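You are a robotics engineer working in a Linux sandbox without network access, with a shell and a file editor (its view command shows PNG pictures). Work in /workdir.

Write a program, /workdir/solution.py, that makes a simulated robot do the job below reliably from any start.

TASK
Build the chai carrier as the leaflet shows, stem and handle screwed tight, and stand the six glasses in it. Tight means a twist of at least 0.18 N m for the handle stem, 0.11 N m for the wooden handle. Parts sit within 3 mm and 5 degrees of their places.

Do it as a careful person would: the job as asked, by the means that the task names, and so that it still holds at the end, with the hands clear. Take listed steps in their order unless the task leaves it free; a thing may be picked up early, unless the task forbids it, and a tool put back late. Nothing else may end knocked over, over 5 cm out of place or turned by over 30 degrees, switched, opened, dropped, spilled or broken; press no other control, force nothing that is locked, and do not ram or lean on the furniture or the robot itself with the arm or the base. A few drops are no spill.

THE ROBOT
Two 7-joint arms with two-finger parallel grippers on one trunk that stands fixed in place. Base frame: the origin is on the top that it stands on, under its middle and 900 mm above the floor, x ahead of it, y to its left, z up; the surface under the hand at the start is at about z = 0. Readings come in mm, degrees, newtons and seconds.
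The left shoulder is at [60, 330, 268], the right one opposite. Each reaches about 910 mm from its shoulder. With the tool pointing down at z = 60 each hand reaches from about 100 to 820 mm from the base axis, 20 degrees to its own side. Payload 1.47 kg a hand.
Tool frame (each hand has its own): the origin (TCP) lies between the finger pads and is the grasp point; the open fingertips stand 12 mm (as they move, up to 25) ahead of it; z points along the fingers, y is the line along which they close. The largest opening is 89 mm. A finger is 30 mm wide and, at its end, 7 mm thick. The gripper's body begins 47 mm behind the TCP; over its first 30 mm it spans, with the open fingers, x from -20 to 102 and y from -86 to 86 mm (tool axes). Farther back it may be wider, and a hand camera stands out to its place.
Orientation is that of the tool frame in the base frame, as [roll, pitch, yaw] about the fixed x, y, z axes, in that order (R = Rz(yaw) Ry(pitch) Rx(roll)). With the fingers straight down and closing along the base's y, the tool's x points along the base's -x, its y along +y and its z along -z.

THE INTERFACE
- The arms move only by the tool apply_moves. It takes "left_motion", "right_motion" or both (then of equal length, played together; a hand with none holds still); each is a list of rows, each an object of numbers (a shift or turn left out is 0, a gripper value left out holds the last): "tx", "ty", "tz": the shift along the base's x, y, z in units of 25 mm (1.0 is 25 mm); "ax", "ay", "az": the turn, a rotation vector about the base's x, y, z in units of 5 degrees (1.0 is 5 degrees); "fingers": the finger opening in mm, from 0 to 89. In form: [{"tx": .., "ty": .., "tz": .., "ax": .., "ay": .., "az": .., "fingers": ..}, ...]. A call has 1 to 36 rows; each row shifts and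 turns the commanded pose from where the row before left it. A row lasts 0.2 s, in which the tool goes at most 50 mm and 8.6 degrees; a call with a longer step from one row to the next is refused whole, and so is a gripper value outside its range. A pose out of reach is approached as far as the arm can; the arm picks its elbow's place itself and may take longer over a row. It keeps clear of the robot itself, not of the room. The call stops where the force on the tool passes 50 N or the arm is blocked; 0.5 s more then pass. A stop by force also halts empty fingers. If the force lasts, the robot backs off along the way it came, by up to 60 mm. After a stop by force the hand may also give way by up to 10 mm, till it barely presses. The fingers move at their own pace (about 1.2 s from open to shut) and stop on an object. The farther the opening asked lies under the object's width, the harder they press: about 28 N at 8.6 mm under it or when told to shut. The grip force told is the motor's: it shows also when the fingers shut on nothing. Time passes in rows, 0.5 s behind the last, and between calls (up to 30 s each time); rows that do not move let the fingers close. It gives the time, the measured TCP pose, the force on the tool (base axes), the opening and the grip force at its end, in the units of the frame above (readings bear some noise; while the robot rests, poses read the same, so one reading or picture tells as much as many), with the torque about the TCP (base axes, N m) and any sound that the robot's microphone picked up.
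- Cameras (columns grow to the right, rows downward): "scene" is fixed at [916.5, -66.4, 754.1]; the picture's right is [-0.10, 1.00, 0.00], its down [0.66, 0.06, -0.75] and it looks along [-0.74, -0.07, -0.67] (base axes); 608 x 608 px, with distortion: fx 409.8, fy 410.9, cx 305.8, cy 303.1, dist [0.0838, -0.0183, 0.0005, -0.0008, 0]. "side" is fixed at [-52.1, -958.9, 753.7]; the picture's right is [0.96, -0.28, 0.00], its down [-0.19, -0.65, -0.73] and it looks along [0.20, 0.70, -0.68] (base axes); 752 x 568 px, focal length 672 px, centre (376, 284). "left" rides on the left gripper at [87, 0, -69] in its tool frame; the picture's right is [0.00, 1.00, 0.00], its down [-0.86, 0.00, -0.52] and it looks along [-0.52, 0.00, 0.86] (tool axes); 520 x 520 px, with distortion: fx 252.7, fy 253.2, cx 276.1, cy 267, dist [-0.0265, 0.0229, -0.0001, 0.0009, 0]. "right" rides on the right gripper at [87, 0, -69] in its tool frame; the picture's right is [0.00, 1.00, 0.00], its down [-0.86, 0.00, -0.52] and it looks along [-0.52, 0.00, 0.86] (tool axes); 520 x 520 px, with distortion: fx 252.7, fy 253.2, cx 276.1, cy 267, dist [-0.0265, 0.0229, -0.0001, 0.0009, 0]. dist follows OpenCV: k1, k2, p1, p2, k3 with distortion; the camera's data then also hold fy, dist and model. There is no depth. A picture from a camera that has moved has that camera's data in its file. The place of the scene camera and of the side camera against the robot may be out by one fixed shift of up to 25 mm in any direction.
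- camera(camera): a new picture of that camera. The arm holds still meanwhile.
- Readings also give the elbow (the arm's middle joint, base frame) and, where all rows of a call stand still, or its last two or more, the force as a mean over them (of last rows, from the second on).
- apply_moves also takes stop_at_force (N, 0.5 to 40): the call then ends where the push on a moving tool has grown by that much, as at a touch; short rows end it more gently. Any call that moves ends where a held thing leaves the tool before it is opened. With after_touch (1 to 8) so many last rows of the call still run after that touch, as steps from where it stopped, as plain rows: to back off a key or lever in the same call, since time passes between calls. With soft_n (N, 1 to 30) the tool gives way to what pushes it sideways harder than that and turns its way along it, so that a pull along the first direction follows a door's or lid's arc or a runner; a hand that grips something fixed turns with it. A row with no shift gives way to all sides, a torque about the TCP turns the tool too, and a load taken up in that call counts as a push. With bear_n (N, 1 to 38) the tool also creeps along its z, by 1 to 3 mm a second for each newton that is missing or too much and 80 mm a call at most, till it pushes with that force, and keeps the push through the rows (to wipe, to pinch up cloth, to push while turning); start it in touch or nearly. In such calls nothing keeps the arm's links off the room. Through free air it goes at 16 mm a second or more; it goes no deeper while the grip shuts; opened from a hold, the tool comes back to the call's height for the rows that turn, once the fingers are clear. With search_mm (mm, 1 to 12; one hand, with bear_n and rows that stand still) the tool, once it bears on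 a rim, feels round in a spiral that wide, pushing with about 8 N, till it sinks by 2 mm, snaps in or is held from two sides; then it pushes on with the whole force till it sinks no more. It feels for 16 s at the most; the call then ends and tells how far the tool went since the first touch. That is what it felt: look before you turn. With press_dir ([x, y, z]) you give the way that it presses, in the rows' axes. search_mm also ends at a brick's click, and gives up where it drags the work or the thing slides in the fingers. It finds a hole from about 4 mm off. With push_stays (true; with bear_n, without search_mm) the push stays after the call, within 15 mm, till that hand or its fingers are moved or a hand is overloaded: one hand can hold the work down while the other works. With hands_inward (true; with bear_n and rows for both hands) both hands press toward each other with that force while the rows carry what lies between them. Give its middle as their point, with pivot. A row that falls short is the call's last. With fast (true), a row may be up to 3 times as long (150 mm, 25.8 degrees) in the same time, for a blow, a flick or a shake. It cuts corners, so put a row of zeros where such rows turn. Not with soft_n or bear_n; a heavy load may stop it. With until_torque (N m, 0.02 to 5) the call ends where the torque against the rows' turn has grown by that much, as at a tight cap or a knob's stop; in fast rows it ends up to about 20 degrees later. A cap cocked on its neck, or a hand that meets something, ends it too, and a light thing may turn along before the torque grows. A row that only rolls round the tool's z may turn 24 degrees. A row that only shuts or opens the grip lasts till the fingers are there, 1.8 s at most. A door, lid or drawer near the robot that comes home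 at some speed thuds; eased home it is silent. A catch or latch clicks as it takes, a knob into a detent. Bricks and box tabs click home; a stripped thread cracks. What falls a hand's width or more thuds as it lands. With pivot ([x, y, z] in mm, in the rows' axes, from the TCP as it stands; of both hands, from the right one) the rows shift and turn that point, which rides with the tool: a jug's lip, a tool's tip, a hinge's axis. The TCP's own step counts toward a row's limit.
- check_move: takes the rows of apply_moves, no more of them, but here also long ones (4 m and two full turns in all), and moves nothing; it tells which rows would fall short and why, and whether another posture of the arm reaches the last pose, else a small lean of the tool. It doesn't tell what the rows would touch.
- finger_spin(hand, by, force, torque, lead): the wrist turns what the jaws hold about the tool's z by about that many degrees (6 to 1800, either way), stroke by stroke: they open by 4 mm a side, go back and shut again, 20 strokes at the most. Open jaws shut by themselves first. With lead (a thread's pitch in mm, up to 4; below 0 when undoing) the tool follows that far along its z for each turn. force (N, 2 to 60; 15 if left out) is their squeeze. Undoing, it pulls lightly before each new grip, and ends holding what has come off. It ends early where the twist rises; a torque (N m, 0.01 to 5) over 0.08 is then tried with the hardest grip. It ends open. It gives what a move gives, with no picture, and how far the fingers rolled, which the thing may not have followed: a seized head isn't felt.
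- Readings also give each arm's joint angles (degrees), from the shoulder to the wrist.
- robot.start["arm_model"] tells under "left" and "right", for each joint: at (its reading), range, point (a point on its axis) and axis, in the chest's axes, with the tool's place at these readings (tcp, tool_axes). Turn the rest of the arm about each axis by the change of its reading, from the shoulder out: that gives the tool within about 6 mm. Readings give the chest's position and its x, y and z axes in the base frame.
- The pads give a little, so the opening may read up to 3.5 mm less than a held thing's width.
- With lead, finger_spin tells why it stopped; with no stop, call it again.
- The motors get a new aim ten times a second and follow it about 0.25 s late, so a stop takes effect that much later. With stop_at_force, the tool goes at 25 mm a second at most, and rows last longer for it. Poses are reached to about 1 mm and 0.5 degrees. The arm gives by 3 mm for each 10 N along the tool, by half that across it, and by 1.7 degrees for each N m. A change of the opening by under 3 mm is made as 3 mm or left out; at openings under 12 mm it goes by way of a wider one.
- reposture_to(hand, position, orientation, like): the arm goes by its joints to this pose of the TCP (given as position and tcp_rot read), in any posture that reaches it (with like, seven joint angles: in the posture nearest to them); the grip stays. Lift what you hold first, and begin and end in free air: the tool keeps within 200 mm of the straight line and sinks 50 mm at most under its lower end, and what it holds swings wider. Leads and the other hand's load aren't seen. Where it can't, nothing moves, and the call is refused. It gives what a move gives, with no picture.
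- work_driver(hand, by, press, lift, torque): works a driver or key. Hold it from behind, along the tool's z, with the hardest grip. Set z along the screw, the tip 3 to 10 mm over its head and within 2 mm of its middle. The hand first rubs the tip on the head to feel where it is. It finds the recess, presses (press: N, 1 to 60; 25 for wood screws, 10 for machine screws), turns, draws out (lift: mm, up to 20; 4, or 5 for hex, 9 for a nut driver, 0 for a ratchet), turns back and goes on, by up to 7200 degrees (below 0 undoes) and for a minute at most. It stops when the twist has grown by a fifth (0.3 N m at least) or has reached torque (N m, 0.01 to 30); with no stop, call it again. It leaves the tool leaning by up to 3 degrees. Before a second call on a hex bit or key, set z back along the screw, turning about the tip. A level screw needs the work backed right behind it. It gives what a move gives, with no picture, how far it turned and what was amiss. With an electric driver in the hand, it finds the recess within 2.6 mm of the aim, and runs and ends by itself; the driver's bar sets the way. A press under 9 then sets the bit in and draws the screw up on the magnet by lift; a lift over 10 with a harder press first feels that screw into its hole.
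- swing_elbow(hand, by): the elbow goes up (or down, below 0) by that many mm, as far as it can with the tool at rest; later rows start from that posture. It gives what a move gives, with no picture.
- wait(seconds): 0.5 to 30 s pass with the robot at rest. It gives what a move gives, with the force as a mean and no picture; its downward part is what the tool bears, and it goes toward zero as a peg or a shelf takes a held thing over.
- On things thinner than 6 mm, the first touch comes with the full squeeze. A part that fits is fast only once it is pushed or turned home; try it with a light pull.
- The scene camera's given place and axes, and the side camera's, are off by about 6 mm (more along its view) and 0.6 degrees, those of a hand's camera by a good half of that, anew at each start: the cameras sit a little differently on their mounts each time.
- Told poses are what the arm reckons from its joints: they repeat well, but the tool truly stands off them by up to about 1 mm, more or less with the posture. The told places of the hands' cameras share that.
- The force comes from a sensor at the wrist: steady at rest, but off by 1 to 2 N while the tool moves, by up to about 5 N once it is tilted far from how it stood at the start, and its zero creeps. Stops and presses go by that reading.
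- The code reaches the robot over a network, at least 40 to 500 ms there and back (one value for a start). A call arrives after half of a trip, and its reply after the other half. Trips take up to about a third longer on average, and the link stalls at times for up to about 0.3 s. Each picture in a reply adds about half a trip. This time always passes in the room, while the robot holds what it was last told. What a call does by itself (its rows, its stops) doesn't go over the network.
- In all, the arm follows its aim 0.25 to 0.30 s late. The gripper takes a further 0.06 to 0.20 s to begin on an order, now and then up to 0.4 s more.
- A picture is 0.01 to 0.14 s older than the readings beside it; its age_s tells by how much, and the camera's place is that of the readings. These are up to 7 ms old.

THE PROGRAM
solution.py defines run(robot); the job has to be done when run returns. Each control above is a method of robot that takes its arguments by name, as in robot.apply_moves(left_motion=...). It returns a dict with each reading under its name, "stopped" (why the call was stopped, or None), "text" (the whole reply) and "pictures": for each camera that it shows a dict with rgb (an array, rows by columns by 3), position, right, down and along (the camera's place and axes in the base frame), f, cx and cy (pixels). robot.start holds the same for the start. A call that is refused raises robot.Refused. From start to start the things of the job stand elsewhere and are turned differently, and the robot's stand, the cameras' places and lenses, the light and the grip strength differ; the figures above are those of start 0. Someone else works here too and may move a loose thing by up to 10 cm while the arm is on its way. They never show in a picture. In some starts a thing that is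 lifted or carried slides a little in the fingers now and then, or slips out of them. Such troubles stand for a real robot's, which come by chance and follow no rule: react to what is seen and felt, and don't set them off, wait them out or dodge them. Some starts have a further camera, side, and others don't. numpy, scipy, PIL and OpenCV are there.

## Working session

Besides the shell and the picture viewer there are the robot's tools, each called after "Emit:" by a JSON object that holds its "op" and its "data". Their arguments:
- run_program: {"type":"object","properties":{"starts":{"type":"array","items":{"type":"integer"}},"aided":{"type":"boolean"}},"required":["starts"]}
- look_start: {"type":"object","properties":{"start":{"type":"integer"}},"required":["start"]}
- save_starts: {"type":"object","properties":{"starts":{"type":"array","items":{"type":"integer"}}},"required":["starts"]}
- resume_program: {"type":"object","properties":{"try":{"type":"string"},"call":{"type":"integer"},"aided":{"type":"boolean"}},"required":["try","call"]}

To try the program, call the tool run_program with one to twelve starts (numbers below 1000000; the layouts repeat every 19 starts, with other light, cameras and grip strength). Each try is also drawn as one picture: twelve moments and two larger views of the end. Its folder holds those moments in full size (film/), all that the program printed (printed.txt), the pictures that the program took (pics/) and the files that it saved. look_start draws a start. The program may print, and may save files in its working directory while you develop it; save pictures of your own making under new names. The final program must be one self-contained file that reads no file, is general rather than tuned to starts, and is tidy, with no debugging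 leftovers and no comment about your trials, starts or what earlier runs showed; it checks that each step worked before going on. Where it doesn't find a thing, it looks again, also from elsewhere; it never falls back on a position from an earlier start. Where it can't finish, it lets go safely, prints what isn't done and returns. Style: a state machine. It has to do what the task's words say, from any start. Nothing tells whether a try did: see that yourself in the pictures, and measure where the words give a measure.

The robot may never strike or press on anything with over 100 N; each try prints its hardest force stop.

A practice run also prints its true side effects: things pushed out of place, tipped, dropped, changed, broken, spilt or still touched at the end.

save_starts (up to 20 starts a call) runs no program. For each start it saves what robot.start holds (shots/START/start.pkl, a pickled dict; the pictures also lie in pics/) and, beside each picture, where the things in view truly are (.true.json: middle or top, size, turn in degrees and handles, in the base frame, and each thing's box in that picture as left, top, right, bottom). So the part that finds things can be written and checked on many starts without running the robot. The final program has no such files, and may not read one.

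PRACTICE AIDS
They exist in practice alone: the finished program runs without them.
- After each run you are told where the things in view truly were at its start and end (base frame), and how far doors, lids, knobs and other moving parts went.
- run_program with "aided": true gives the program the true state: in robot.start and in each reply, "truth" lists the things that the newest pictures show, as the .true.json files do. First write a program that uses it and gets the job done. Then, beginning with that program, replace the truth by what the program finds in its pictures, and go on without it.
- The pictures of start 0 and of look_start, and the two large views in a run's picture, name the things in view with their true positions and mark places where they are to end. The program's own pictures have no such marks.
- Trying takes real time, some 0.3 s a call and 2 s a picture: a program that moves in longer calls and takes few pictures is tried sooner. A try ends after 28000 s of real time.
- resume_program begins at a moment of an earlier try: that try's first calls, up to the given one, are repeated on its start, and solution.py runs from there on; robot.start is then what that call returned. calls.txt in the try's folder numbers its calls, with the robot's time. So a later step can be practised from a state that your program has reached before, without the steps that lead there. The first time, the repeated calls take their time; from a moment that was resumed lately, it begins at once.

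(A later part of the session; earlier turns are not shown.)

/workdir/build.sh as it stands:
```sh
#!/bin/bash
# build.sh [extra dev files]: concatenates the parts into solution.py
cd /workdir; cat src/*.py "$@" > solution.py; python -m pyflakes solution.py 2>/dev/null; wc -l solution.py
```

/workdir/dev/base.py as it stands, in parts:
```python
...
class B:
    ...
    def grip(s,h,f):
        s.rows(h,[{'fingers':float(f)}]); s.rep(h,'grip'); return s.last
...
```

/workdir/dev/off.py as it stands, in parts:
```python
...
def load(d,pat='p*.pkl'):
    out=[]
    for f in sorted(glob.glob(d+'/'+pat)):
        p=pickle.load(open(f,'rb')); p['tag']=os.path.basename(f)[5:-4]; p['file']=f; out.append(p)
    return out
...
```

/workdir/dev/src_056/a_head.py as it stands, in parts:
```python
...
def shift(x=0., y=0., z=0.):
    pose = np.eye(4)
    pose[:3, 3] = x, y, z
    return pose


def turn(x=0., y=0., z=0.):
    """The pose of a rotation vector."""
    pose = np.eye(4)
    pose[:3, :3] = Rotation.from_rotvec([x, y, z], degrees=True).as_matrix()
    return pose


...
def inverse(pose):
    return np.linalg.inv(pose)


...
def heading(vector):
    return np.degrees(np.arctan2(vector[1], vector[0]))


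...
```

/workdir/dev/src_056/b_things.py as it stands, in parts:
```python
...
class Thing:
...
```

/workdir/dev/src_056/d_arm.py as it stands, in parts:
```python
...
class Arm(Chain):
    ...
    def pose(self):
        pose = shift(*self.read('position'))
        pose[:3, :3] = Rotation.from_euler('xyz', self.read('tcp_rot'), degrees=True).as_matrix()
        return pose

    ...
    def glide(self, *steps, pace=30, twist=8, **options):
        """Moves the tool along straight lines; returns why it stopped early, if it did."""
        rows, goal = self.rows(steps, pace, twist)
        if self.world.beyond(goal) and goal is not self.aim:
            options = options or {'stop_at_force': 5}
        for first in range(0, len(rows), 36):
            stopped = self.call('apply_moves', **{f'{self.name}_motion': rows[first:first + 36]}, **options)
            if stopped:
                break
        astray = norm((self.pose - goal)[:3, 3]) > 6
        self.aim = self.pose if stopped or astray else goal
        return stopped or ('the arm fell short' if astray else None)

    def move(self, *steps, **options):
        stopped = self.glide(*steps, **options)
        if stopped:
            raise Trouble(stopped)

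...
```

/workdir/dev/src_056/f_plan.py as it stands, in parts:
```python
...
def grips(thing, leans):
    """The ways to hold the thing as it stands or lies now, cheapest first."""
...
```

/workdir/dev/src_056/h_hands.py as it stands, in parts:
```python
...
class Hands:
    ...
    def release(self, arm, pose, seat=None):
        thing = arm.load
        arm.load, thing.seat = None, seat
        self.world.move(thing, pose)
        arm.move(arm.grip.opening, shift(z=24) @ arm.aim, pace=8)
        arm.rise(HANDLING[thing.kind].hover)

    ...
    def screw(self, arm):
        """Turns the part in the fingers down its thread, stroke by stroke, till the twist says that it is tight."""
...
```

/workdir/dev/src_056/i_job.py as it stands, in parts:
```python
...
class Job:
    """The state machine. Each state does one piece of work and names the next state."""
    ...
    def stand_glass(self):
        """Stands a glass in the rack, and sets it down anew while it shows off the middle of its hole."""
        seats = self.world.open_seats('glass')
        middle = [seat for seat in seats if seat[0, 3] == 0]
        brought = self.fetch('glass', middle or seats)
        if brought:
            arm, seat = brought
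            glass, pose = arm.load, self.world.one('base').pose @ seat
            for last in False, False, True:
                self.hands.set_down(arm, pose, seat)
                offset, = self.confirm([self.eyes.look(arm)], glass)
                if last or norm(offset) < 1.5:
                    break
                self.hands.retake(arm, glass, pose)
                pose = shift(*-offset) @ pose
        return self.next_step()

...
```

```bash
cd /workdir && ls runs/044_start251/p06[3-9]* | xargs -n1 basename | tr '\n' ' '; sed -n '/787.0 start_thread/,$p' runs/044_start251/log.txt | cut -c1-170 | head -24; awk '$1>840 && $1<960' runs/044_start251/moves.txt | sed 's/apply_moves//; s/ q \[.*\]//; s/right//' | cut -c1-125 | head -48
```

```text
p063_confirm.pkl p064_grasp.pkl p065_carry.pkl p066_grasp.pkl p067_sweep.pkl p068_sweep.pkl p069_sweep.pkl  787.0 start_thread
 787.0 grasp handle[ 430. -452.   32.] plan(45,right,g0)
 795.4   picture 64 grasp
 795.4   follow handle[ 430. -452.   32.] moved [0.8 0.8] true-est [-2.3 -0.4  0. ] yaw 0.0 est 89.8 tilt 0 score 0.72 seen 1.00
 802.6   grasped w 24.1 hold [-0.1  0.  31.1] F [-0.6 -0.2  0.1] q [-16.1   5.3  -1.9 145.3   0.6  29.5 161.7]
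 814.4   picture 65 carry
 814.4   follow deck[205. -85.  31.] moved [-0.  -0.1]  score 0.56 seen 0.79
 820.6   lowered 4.7 SLID [0.4 0.2] F [-0.6 -0.2  0.5]
 847.7   PECKS [-2.9 -0.6]
 847.7   inserted off [-2.9 -0.6] F [ 1.1 -0.3 -0.7] T [0.01, -0.12, 0.02]
 857.0 screw_tight
 857.0 grasp handle[202. -86. 161.] plan(19,right,g0)
 859.4   picture 66 grasp
 859.4   follow handle[202. -86. 161.] moved [ 3.3 -0.2] true-est [-2.3  1.8  0. ] yaw -99.0 est 171.4 tilt 0 score 0.45 seen 1.00
 865.8   grasped w 24.1 hold [ 0.1  0.  29.9] F [-9.   1.7  1. ] q [ 58.8 -34.8   0.6 156.9   0.9  57.9 -22.6]
 941.4   screwed handle turned 1435 yaw 81 -> 86 T [0.06, -0.05, 0.22] z 169.1
 944.7 verify
 981.8   follow deck[205. -85.  31.] moved [0.7 0.2]  score 0.61 seen 1.00
 981.8   shows glass[162. -84.  58.] True score 0.32 [ 1.3  0.8 -0. ] true-est [1.3 0.8 0.5] yaw -132.0 est -166.1 tilt 0
 981.8   shows glass[250. -85.  59.] True score 0.38 [ 0.2 -0.9 -0. ] true-est [-0.7 -0.5  0.5] yaw 150.0 est -166.1 tilt 0
 981.8   shows glass[251.  -8.  58.] True score 0.47 [0.2 0.1 0. ] true-est [-0.1  0.5  0.5] yaw 2.0 est -106.1 tilt 0
 981.8   shows glass[ 160. -162.   58.] True score 0.34 [ 0.4  0.7 -0. ] true-est [-1.2  0.8  0.5] yaw 37.0 est -76.1 tilt 0
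 981.8   shows glass[163.  -6.  58.] True score 0.37 [0.2 0.1 0. ] true-est [-0.2 -0.1  0.5] yaw 148.0 est -61.1 tilt 0
 981.8   shows glass[ 248. -163.   58.] True score 0.42 [ 0.9 -0.5 -0. ] true-est [-0.2 -0.5  0.5] yaw -29.0 est 133.9 tilt 0
 840.6   1 {} [205.3 -83.9 189.2] w 24.1 F [-0.7 -0.3 -0.6] T [0.05, -0.11, 0.02]  
 842.4   5 {} [204.7 -83.6 187.4] w 24.1 F [-1.8 -0.6  5.3] T [0.03, -0.04, 0.02]  
 843.5   1 {} [204.4 -84.6 189. ] w 24.1 F [-0.6 -0.4 -0.8] T [0.06, -0.1, 0.01]  
 845.5   6 {} [202.8 -84.8 185.9] w 24.1 F [-1.8 -2.   4.6] T [-0.06, -0.07, 0.02]  
 846.6   1 {} [202.8 -84.8 185.8] w 24.1 F [-1.7 -2.   4.4] T [-0.05, -0.04, 0.02]  
 847.7   1 {} [202.  -85.9 183.3] w 24.1 F [ 1.1 -0.3 -0.7] T [0.01, -0.12, 0.02]  
 849.4   9 {'stop_at_force': 4} [202.3 -85.8 181.2] w 24.1 F [ 1.4 -1.7 -0.1] T [0.0, -0.09, 0.02] stopped in row 4 (right ha
 850.8   3 {} [202.3 -85.9 181.1] w 24.1 F [-0.5 -1.2  2.4] T [-0.08, -0.08, 0.0]  
 852.3   4 {'stop_at_force': 4} [202.3 -85.9 181.1] w 24.1 F [-0.3 -0.1  0. ] T [-0.02, -0.13, 0.01] stopped in row 3 (right 
 853.7   3 {} [202.4 -85.9 181.1] w 24.1 F [-0.9 -1.5  3. ] T [0.04, -0.08, -0.01]  
 856.0   4 {} [202.3 -86.  203.5] w 44.1 F [-0.5 -0.2 -0.1] T [0.04, -0.08, 0.01]  
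 857.0   1 {} [202.3 -86.1 230.7] w 44.1 F [-0.3 -0.4 -0.3] T [0.07, -0.04, 0.01]  
 858.2   1 {} [202.3 -86.3 230.1] w 44.1 F [-0.5 -0.3 -0.4] T [0.05, -0.07, 0.01]  
 859.4 reposture_to  0 {} [202.6 -85.1 230. ] w 44.1 F [-0.5 -0.3 -0.4] T [0.05, -0.06, 0.01]  
 861.5   2 {} [205.6 -86.4 217.6] w 44.1 F [-0.5 -0.1 -0.5] T [0.03, -0.07, 0.02]  
 864.2   9 {'stop_at_force': 7} [205.4 -85.9 174.9] w 44.1 F [-0.8 -0.1 -0.3] T [0.03, -0.12, 0.02]  
 865.8   1 {} [202.7 -85.4 175.2] w 24.1 F [-9.   1.7  1. ] T [0.05, 0.03, 0.03]  
 868.5   9 {'until_torque': 0.10008} [203.3 -84.2 174.4] w 24.1 F [-8.7  3.9  0.3] T [0.2, 0.1, 0.04]  
 873.2   15 {} [205.7 -85.4 174.2] w 44.1 F [-0.3 -0.1 -0.1] T [0.01, -0.04, 0.02]  
 874.9   1 {} [203.3 -85.3 174.4] w 24.1 F [-7.7  1.5  1.4] T [0.06, 0.09, 0.03]  
 877.6   9 {'until_torque': 0.10008} [203.8 -84.1 173.5] w 24.1 F [-6.5  4.  -0.4] T [0.13, -0.16, 0.04]  
 882.3   15 {} [205.6 -85.2 173.2] w 44.1 F [-0.5  0.3 -0.3] T [-0.03, -0.07, 0.03]  
 884.0   1 {} [203.5 -84.9 173.2] w 24.1 F [-6.6  1.1  0.9] T [0.05, 0.07, 0.03]  
 886.6   9 {'until_torque': 0.10008} [203.8 -84.6 172.5] w 24.1 F [-5.8  4.2 -0.3] T [0.11, -0.12, 0.04]  
 891.3   15 {} [205.4 -85.6 172.2] w 44.1 F [-0.7  0.1 -0.2] T [-0.01, -0.1, 0.02]  
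 893.2   1 {} [203.7 -85.3 173.2] w 24.1 F [-5.1  0.7  0.8] T [0.04, 0.05, 0.03]  
 895.9   9 {'until_torque': 0.10008} [204.1 -84.5 172.5] w 24.1 F [-5.9  2.1  2.5] T [0.05, 0.14, 0.04]  
 900.5   15 {} [206.  -85.4 171.5] w 44.1 F [-0.9 -0.4  0. ] T [0.06, -0.13, 0.03]  
 902.2   1 {} [204.  -85.3 171.7] w 24.1 F [-7.7  1.2  1. ] T [0.04, -0.02, 0.04]  
 904.9   9 {'until_torque': 0.10008} [204.5 -84.7 170.8] w 24.1 F [-5.5  3.2 -0.3] T [0.07, -0.03, 0.04]  
 909.6   15 {} [205.7 -85.7 170.6] w 44.1 F [-0.4 -0.1 -0.2] T [0.0, -0.06, 0.02]  
 911.5   1 {} [204.1 -85.7 170.5] w 24.1 F [-5.6  0.5  0.6] T [0.08, -0.01, 0.04]  
 914.2   9 {'until_torque': 0.10008} [204.2 -84.5 169.7] w 24.1 F [-6.2  3.1 -0.3] T [0.18, -0.12, 0.04]  
 919.1   15 {} [205.7 -86.1 169.9] w 44.1 F [-0.5 -0.2  0. ] T [0.03, -0.07, 0.03]  
 920.7   1 {} [204.3 -85.7 169.9] w 24.1 F [-4.2  0.6  0.6] T [0.03, -0.01, 0.04]  
 926.4   24 {'until_torque': 0.10008} [204.8 -84.5 169.3] w 24.1 F [-2.5  4.5 -0.3] T [0.04, -0.09, 0.04]  
 931.1   15 {} [205.6 -85.5 169.5] w 44.1 F [-0.2 -0.3 -0.2] T [0.05, -0.03, 0.03]  
 932.8   1 {} [204.5 -85.5 169.8] w 24.1 F [-3.3  0.6  0.4] T [0.0, 0.03, 0.03]  
 938.4   24 {'until_torque': 0.10008} [204.6 -84.9 169.1] w 24.1 F [-0.7  0.3  0. ] T [0.02, -0.07, -0.07] stopped in row 24 
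 939.9   3 {} [204.6 -84.9 169.1] w 24.1 F [-0.6 -0.2 -0.3] T [0.04, -0.11, 0.17]  
 941.4   3 {} [204.6 -84.9 169.1] w 24.1 F [-0.4 -0.4 -0.2] T [0.06, -0.05, 0.22]  
 943.4   4 {} [204.6 -85.2 193.1] w 44.1 F [-0.7 -0.1 -0.4] T [0.02, -0.1, 0.02]  
 944.7   2 {} [204.9 -85.1 230.4] w 44.1 F [-0.6 -0.2 -0.5] T [0.04, -0.08, 0.02]  
 948.0 reposture_to  0 {} [ 329.8 -538.6  379.7] w 44.1 F [-0.7 -0.5  0. ] T [0.07, -0.09, 0.03]  
 951.3 reposture_to  0 {} [ 330.7 -330.1  379.5] w 44.1 F [-0.2 -0.4 -0.4] T [0.04, -0.02, 0.03]  
 959.2 reposture_to  0 {} [ 330.8 -110.9  380.4] w 44.1 F [-0.6 -0.6 -0.2] T [0.09, -0.08, 0.01]  
```

```bash
cd /workdir && cat > dev/x_thread.py <<'EOF'
import pickle
def run(robot):
    st=pickle.load(open('/workdir/shots/0/start.pkl','rb')) if 'arm_model' not in robot.start else {}
    for k in('arm_model','chest position'):
        if k not in robot.start: robot.start[k]=st[k]
    j=Job(robot); w=j.world; arm=j.arms[0]; w.edge=454
    base=Thing('base',shift(286,-195)@turn(z=-89)); h=Thing('handle',shift(z=145)); w.things=[base,h]
    arm.load=h; arm.grip=grips(h,(0,))[0]; arm.hold=inverse(arm.grip.pose)
    up=arm.aim; print(arm.pose[:3,3],heading(arm.pose[:,0]))
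    arm.glide(shift(z=-9)@arm.aim,pace=1,stop_at_force=4); touch=shift(z=-2)@arm.aim; out=[]
    for a in (0,4,8,12,16,20,25,30):
        q=touch@turn(z=a)
        arm.move(shift(z=touch[2,3]-arm.aim[2,3])@arm.aim,q,pace=2); down=arm.push
        arm.move(shift(z=3)@q,pace=1.5); out.append((a,float(down),float(arm.push)))
        if arm.push<-2.5: break
    print(out); arm.move(q)
    h.pose=arm.pose@arm.hold; h.seat=inverse(base.pose)@h.pose
    j.hands.screw(arm); print('turned',h.turned+a)
    j.hands.release(arm,h.pose,h.seat)
EOF
./build.sh dev/x_thread.py
```

```text
1834 solution.py
```

Emit:
{"op": "resume_program", "data": {"try": "058_start429", "call": 401}}

```text
start 429: the program ran to its end; ended at 828 s after 46 calls; force stops 0; side effects: none; picture: runs/064_start429/film.png
truly, at the start (base frame, mm): carrier base middle [262.0, -207.0, 39.0], turned -89.0 degrees; glass rack middle [236.0, -521.0, 23.0], turned -90.0 degrees; brass pillar middle [429.0, -380.0, 36.0], turned 90.0 degrees; brass pillar middle [429.0, -420.0, 36.0], turned 90.0 degrees; brass pillar middle [429.0, -460.0, 36.0], turned 90.0 degrees; brass pillar middle [429.0, -500.0, 36.0], turned 90.0 degrees; chai glass middle [100.0, 39.0, 43.0], turned 76.0 degrees; chai glass middle [404.0, -88.0, 43.0], turned -4.0 degrees; chai glass middle [279.0, 63.0, 43.0], turned 40.0 degrees; chai glass middle [414.0, 196.0, 43.0], turned -113.0 degrees; chai glass middle [381.0, 89.0, 43.0], turned 178.0 degrees; chai glass middle [248.0, 211.0, 43.0], turned 69.0 degrees; handle stem middle [122.0, 129.0, 13.0], turned -174.0 degrees; wooden handle middle [429.0, -552.0, 32.0], turned 0.0 degrees; leaflet middle [602.0, -66.0, 133.0], turned -88.0 degrees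; spray bottle trigger middle [767.0, -94.0, 225.0], turned to -0.0 degrees (shut 0.0, open 20.0)
truly, at the end (base frame, mm): carrier base middle [286.0, -195.0, 39.0], turned -89.0 degrees; glass rack middle [287.0, -195.0, 59.0], turned 91.0 degrees; brass pillar middle [361.0, -311.0, 36.0], turned 140.0 degrees; brass pillar middle [211.0, -79.0, 36.0], turned -142.0 degrees; brass pillar middle [355.0, -76.0, 36.0], turned -167.0 degrees; brass pillar middle [217.0, -315.0, 36.0], turned -157.0 degrees; chai glass middle [334.0, -273.0, 59.0], turned -16.0 degrees; chai glass middle [331.0, -194.0, 59.0], turned -22.0 degrees; chai glass middle [242.0, -196.0, 59.0], turned 20.0 degrees; chai glass middle [245.0, -274.0, 59.0], turned 62.0 degrees; chai glass middle [331.0, -116.0, 59.0], turned 119.0 degrees; chai glass middle [241.0, -118.0, 59.0], turned 168.0 degrees; handle stem middle [286.0, -195.0, 107.0], turned -45.0 degrees; wooden handle middle [286.0, -195.0, 156.0], turned 91.0 degrees; leaflet middle [602.0, -66.0, 133.0], turned -88.0 degrees; parts board middle [429.0, -470.0, 12.0], turned -90.0 degrees
truly, parts that move: spray bottle trigger turns from 0 (shut) to 20 (open) degrees: -0 at the start, -0 to -0 on the way, -0 at the end
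[ 286.2 -194.9  179.4] -97.5
[(0, 5.4, -1.9), (4, 4.9, -1.7), (8, 4.8, -2.0), (12, 4.2, -2.3), (16, 4.6, -1.9), (20, 4.7, -1.8), (25, 4.5, -2.4), (30, 4.6, -2.3)]
turned 1430.9999999999998
```

```bash
cd /workdir && cat > dev/x_thread.py <<'EOF'
import pickle
def run(robot):
    st=pickle.load(open('/workdir/shots/0/start.pkl','rb')) if 'arm_model' not in robot.start else {}
    for k in('arm_model','chest position'):
        if k not in robot.start: robot.start[k]=st[k]
    j=Job(robot); w=j.world; arm=j.arms[0]; w.edge=454
    up=arm.aim
    arm.glide(shift(z=-9)@arm.aim,pace=1,stop_at_force=4); touch=arm.aim; print(up[:3,3],touch[:3,3])
    for d,dz in [((0,0),2),((0,0),3),((0,0),4.5),((.4,.2),2),((.8,.4),2),((-.4,-.2),2),((-.2,.4),2),((.2,-.4),2),((1.2,.6),2)]:
        q=shift(*d,-dz)@touch
        arm.move(shift(*d,1)@touch,q,pace=1); down=arm.force; z=arm.pose[2,3]
        arm.move(shift(*d,2)@touch,pace=1.5); print(d,dz,'down',down,z,'pull',arm.force,arm.pose[2,3])
        if arm.push<-2: break
EOF
./build.sh dev/x_thread.py
```

```text
1828 solution.py
```

Emit:
{"op": "resume_program", "data": {"try": "058_start427", "call": 458}}

```text
start 427: the program ran to its end; ended at 1011 s after 19 calls; force stops 0; side effects: cc grip is still touched; picture: runs/065_start427/film.png
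truly, at the start (base frame, mm): carrier base middle [258.0, -252.0, 39.0], turned 179.0 degrees; glass rack middle [221.0, -543.0, 23.0], turned -100.0 degrees; brass pillar middle [429.0, -380.0, 36.0], turned 90.0 degrees; brass pillar middle [429.0, -420.0, 36.0], turned 90.0 degrees; brass pillar middle [429.0, -460.0, 36.0], turned 90.0 degrees; brass pillar middle [429.0, -500.0, 36.0], turned 90.0 degrees; chai glass middle [132.0, 160.0, 43.0], turned 144.0 degrees; chai glass middle [306.0, -88.0, 43.0], turned -178.0 degrees; chai glass middle [389.0, 22.0, 43.0], turned 69.0 degrees; chai glass middle [254.0, 70.0, 43.0], turned 167.0 degrees; chai glass middle [406.0, 233.0, 43.0], turned 172.0 degrees; chai glass middle [108.0, -1.0, 43.0], turned 133.0 degrees; handle stem middle [213.0, -114.0, 13.0], turned -14.0 degrees; wooden handle middle [429.0, -552.0, 32.0], turned 0.0 degrees; leaflet middle [578.0, -67.0, 133.0], turned -94.0 degrees; spray bottle trigger middle [767.0, -94.0, 225.0], turned to -0.0 degrees (shut 0.0, open 20.0)
truly, at the end (base frame, mm): carrier base middle [292.0, -251.0, 39.0], turned -161.0 degrees; glass rack middle [292.0, -250.0, 59.0], turned 19.0 degrees; brass pillar middle [380.0, -144.0, 36.0], turned 151.0 degrees; brass pillar middle [427.0, -280.0, 36.0], turned 11.0 degrees; brass pillar middle [204.0, -357.0, 36.0], turned -158.0 degrees; chai glass middle [233.0, -318.0, 59.0], turned -178.0 degrees; chai glass middle [278.0, -209.0, 59.0], turned 148.0 degrees; chai glass middle [306.0, -292.0, 59.0], turned 64.0 degrees; chai glass middle [380.0, -266.0, 59.0], turned 135.0 degrees; chai glass middle [205.0, -234.0, 59.0], turned 67.0 degrees; chai glass middle [351.0, -184.0, 59.0], turned -157.0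 degrees; handle stem middle [292.0, -251.0, 107.0], turned 5.0 degrees; wooden handle middle [292.0, -250.0, 163.0], turned -167.0 degrees; parts board middle [429.0, -469.0, 12.0], turned -90.0 degrees; plate rest middle [221.0, -543.0, 10.0], turned -100.0 degrees; leaflet middle [578.0, -67.0, 133.0], turned -94.0 degrees
truly, parts that move: spray bottle trigger turns from 0 (shut) to 20 (open) degrees: -0 at the start, -0 to -0 on the way, -0 at the end
[ 291.6 -251.   180.3] [ 291.6 -251.   177.5]
(0, 0) 2 down [-0.3  0.1  2.6] 176.4 pull [-0.3  0.   0. ] 178.7
(0, 0) 3 down [-1.5 -0.2  4.8] 176.1 pull [-0.3  0.   0. ] 179.2
(0, 0) 4.5 down [-1.2 -3.   6.9] 176.1 pull [-0.3  0.1  0.1] 179.1
(0.4, 0.2) 2 down [-0.8 -0.5  2.5] 176.5 pull [-0.6  0.1  0.2] 178.9
(0.8, 0.4) 2 down [-0.9 -0.5  2.8] 176.5 pull [-0.5  0.1 -0.1] 179.2
(-0.4, -0.2) 2 down [-0.4 -0.1  3. ] 176.6 pull [-0.3  0.1  0. ] 178.4
(-0.2, 0.4) 2 down [ 1.3 -2.1  2.4] 176.5 pull [-0.4  0.4 -0.1] 178.4
(0.2, -0.4) 2 down [-0.6  0.   3. ] 176.3 pull [-0.5  0.2  0. ] 178.6
(1.2, 0.6) 2 down [-4.5 -4.5  5.9] 176.4 pull [-1.4 -2.6 -0.5] 177.6
```

```bash
cd /workdir && echo "retakes: $(cat runs/0{36,44,57}*/log.txt | grep -c ' retake')"; grep -h -A4 " retake" runs/0{36,44,57}*/log.txt | grep -c "TROUBLE\|EVENT"; sed -i 's/if last or norm(offset) < 1.5:/if last or norm(offset) < 1:/' src/i_job.py && ./build.sh && diff solution.py dev/final_058.py; cp solution.py dev/final_066.py; md5sum solution.py
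```

```text
retakes: 58
1
1815 solution.py
1772c1772
<                 if last or norm(offset) < 1:
---
>                 if last or norm(offset) < 1.5:
4401f690c2d96af238100e920ffa5ae9  solution.py
```

```bash
cd /workdir && for f in runs/0{36,44,57}*/log.txt; do if grep -A4 " retake" $f | grep -q "TROUBLE\|EVENT"; then echo $f; grep -A14 " retake" $f | grep -B5 -A10 "TROUBLE\|EVENT" | cut -c1-190 | head -24; fi; done
```

```text
runs/044_start251/log.txt
 519.7 retake right glass[161. -84.  58.] [160.6 -83.4  16. ]
 524.9 TROUBLE in retake : stopped in row 9 (right hand): the force on the tool changed by as much as was asked; the commanded pose now lies on the row's line, as far along as the tool got
 524.9 recover
 528.8 survey
 552.4   follow deck[205. -85.  31.] moved [-1.6  0.8]  score 0.58 seen 1.00
 575.0   follow deck[203. -84.  31.] moved [ 0.6 -0.3]  score 0.56 seen 1.00
 575.0   parts True base[204. -84.  39.] rack[204. -84.  59.]* stem[204. -84. 107.]* pillar[ 129. -201.   36.]* pillar[134.  35.  36.]* pillar[ 273. -203.   36.]* pillar[278.  32.  36.]* gla
 575.0 stand_glass
 575.0 grasp glass[409.  -1.  42.] plan(18,right,g0)
 581.6   picture 49 grasp
 581.6   follow glass[409.  -1.  42.] moved [ 1.4 -0.1] true-est [-2.1  0.   0.5] yaw 105.0 est -19.8 tilt 0 score 0.34 seen 1.00
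 589.4   grasped w 56.7 hold [-0.5  0.  76.4] F [-0.4 -0.2  0. ] q [  42.    14.9    1.3  125.4   -0.5   39.9 -131.8]
```

```bash
cd /workdir && awk '$1>503 && $1<530' runs/044_start251/moves.txt | sed 's/apply_moves//; s/ q \[.*\]//; s/right//' | cut -c1-140; awk '$1>485 && $1<525' runs/044_start251/log.txt | cut -c1-170; grep "shows glass.*16[0-9]\. *-8" runs/044_start251/log.txt | cut -c1-150
```

```text
 503.1   5 {} [290.2  98.   97. ] w 57.0 F [-0.6  0.2 -1.5] T [-0.04, -0.1, 0.0]  
 504.9   5 {} [290.5  97.1 234.2] w 57.0 F [-0.8  0.3 -1.5] T [-0.04, -0.12, 0.0]  
 507.4 reposture_to  0 {} [205.1 -42.  348.5] w 57.0 F [-0.7  0.1 -1.3] T [0.0, -0.11, 0.0]  
 508.9 reposture_to  0 {} [160.1 -83.9 234.5] w 57.0 F [-0.7 -0.1 -1.1] T [0.02, -0.1, 0.01]  
 511.7   5 {} [160.6 -82.9 140.4] w 57.0 F [-0.5 -0.1 -1.2] T [0.02, -0.08, 0.0]  
 514.2   8 {'stop_at_force': 3} [160.8 -83.4 100.2] w 57.0 F [-0.6  0.2 -1.3] T [-0.02, -0.08, 0.01]  
 516.1   7 {'stop_at_force': 3} [160.9 -83.3  93.4] w 57.0 F [-1.  -0.6  0.4] T [0.02, -0.15, 0.0] stopped in row 6 (right hand): the force 
 518.0   4 {} [160.9 -83.7 117.7] w 69.3 F [-0.9  0.2 -0.4] T [-0.03, -0.13, 0.0]  
 519.7   4 {} [160.5 -83.6 235.2] w 69.3 F [-0.6  0.1 -0.4] T [-0.01, -0.09, 0.01]  
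 521.9   4 {} [161.2 -82.9 135.1] w 69.3 F [-0.6  0.  -0.2] T [0.01, -0.09, 0.0]  
 524.9   9 {'stop_at_force': 7} [161.  -83.8  93.5] w 69.3 F [-0.8  0.5  0.1] T [-0.03, -0.11, 0.02] stopped in row 9 (right hand): the forc
 527.0   4 {} [161.1 -83.1 117.2] w 79.1 F [-0.8 -0.1 -0.2] T [0.0, -0.12, 0.0]  
 528.8   5 {} [161.1 -84.2 239.6] w 79.1 F [-0.5  0.2 -0.6] T [-0.04, -0.08, 0.0]  
 486.4   lowered 0.3  [0.1 0. ] F [-0.2  0.  -0.1]
 490.0   picture 39 confirm
 490.0   follow deck[204. -85.  31.] moved [0.1 0.1]  score 0.59 seen 0.96
 490.0   shows glass[248. -85.  59.] True score 0.84 [ 0.  -0.6  0. ] true-est [-1.2 -0.6  0.5] yaw 150.0 est -166.3 tilt 0
 490.0 stand_glass
 490.0 grasp glass[290. 100.  42.] plan(21,right,g0)
 494.1   picture 40 grasp
 494.1   follow glass[290. 100.  42.] moved [ 0.1 -1.8] true-est [-1.3  1.3  0.5] yaw -74.0 est 11.2 tilt 0 score 0.30 seen 1.00
 501.2   grasped w 57.0 hold [-0.2  0.  76.6] F [-1.1  0.5  0.5] q [ 60.3  15.7   1.4 124.2  -0.6  40.1  -8.8]
 508.9   picture 41 carry
 508.9   follow deck[204. -84.  31.] moved [0.4 0.1]  score 0.63 seen 0.94
 516.1   lowered 0.8  [-0.1  0.1] F [-1.  -0.6  0.4]
 519.7   picture 42 confirm
 519.7   follow deck[205. -84.  31.] moved [-0.  -0.1]  score 0.65 seen 0.99
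 519.7   shows glass[161. -84.  58.] True score 0.51 [ 1.7  0.7 -0. ] true-est [0.4 0.6 0.5] yaw -132.0 est -166.3 tilt 0
 519.7 retake right glass[161. -84.  58.] [160.6 -83.4  16. ]
 524.9 TROUBLE in retake : stopped in row 9 (right hand): the force on the tool changed by as much as was asked; the commanded pose now lies on the row's line, as far alo
 524.9 recover
 519.7   shows glass[161. -84.  58.] True score 0.51 [ 1.7  0.7 -0. ] true-est [0.4 0.6 0.5] yaw -132.0 est -166.3 tilt 0
 981.8   shows glass[162. -84.  58.] True score 0.32 [ 1.3  0.8 -0. ] true-est [1.3 0.8 0.5] yaw -132.0 est -166.1 tilt 0
```

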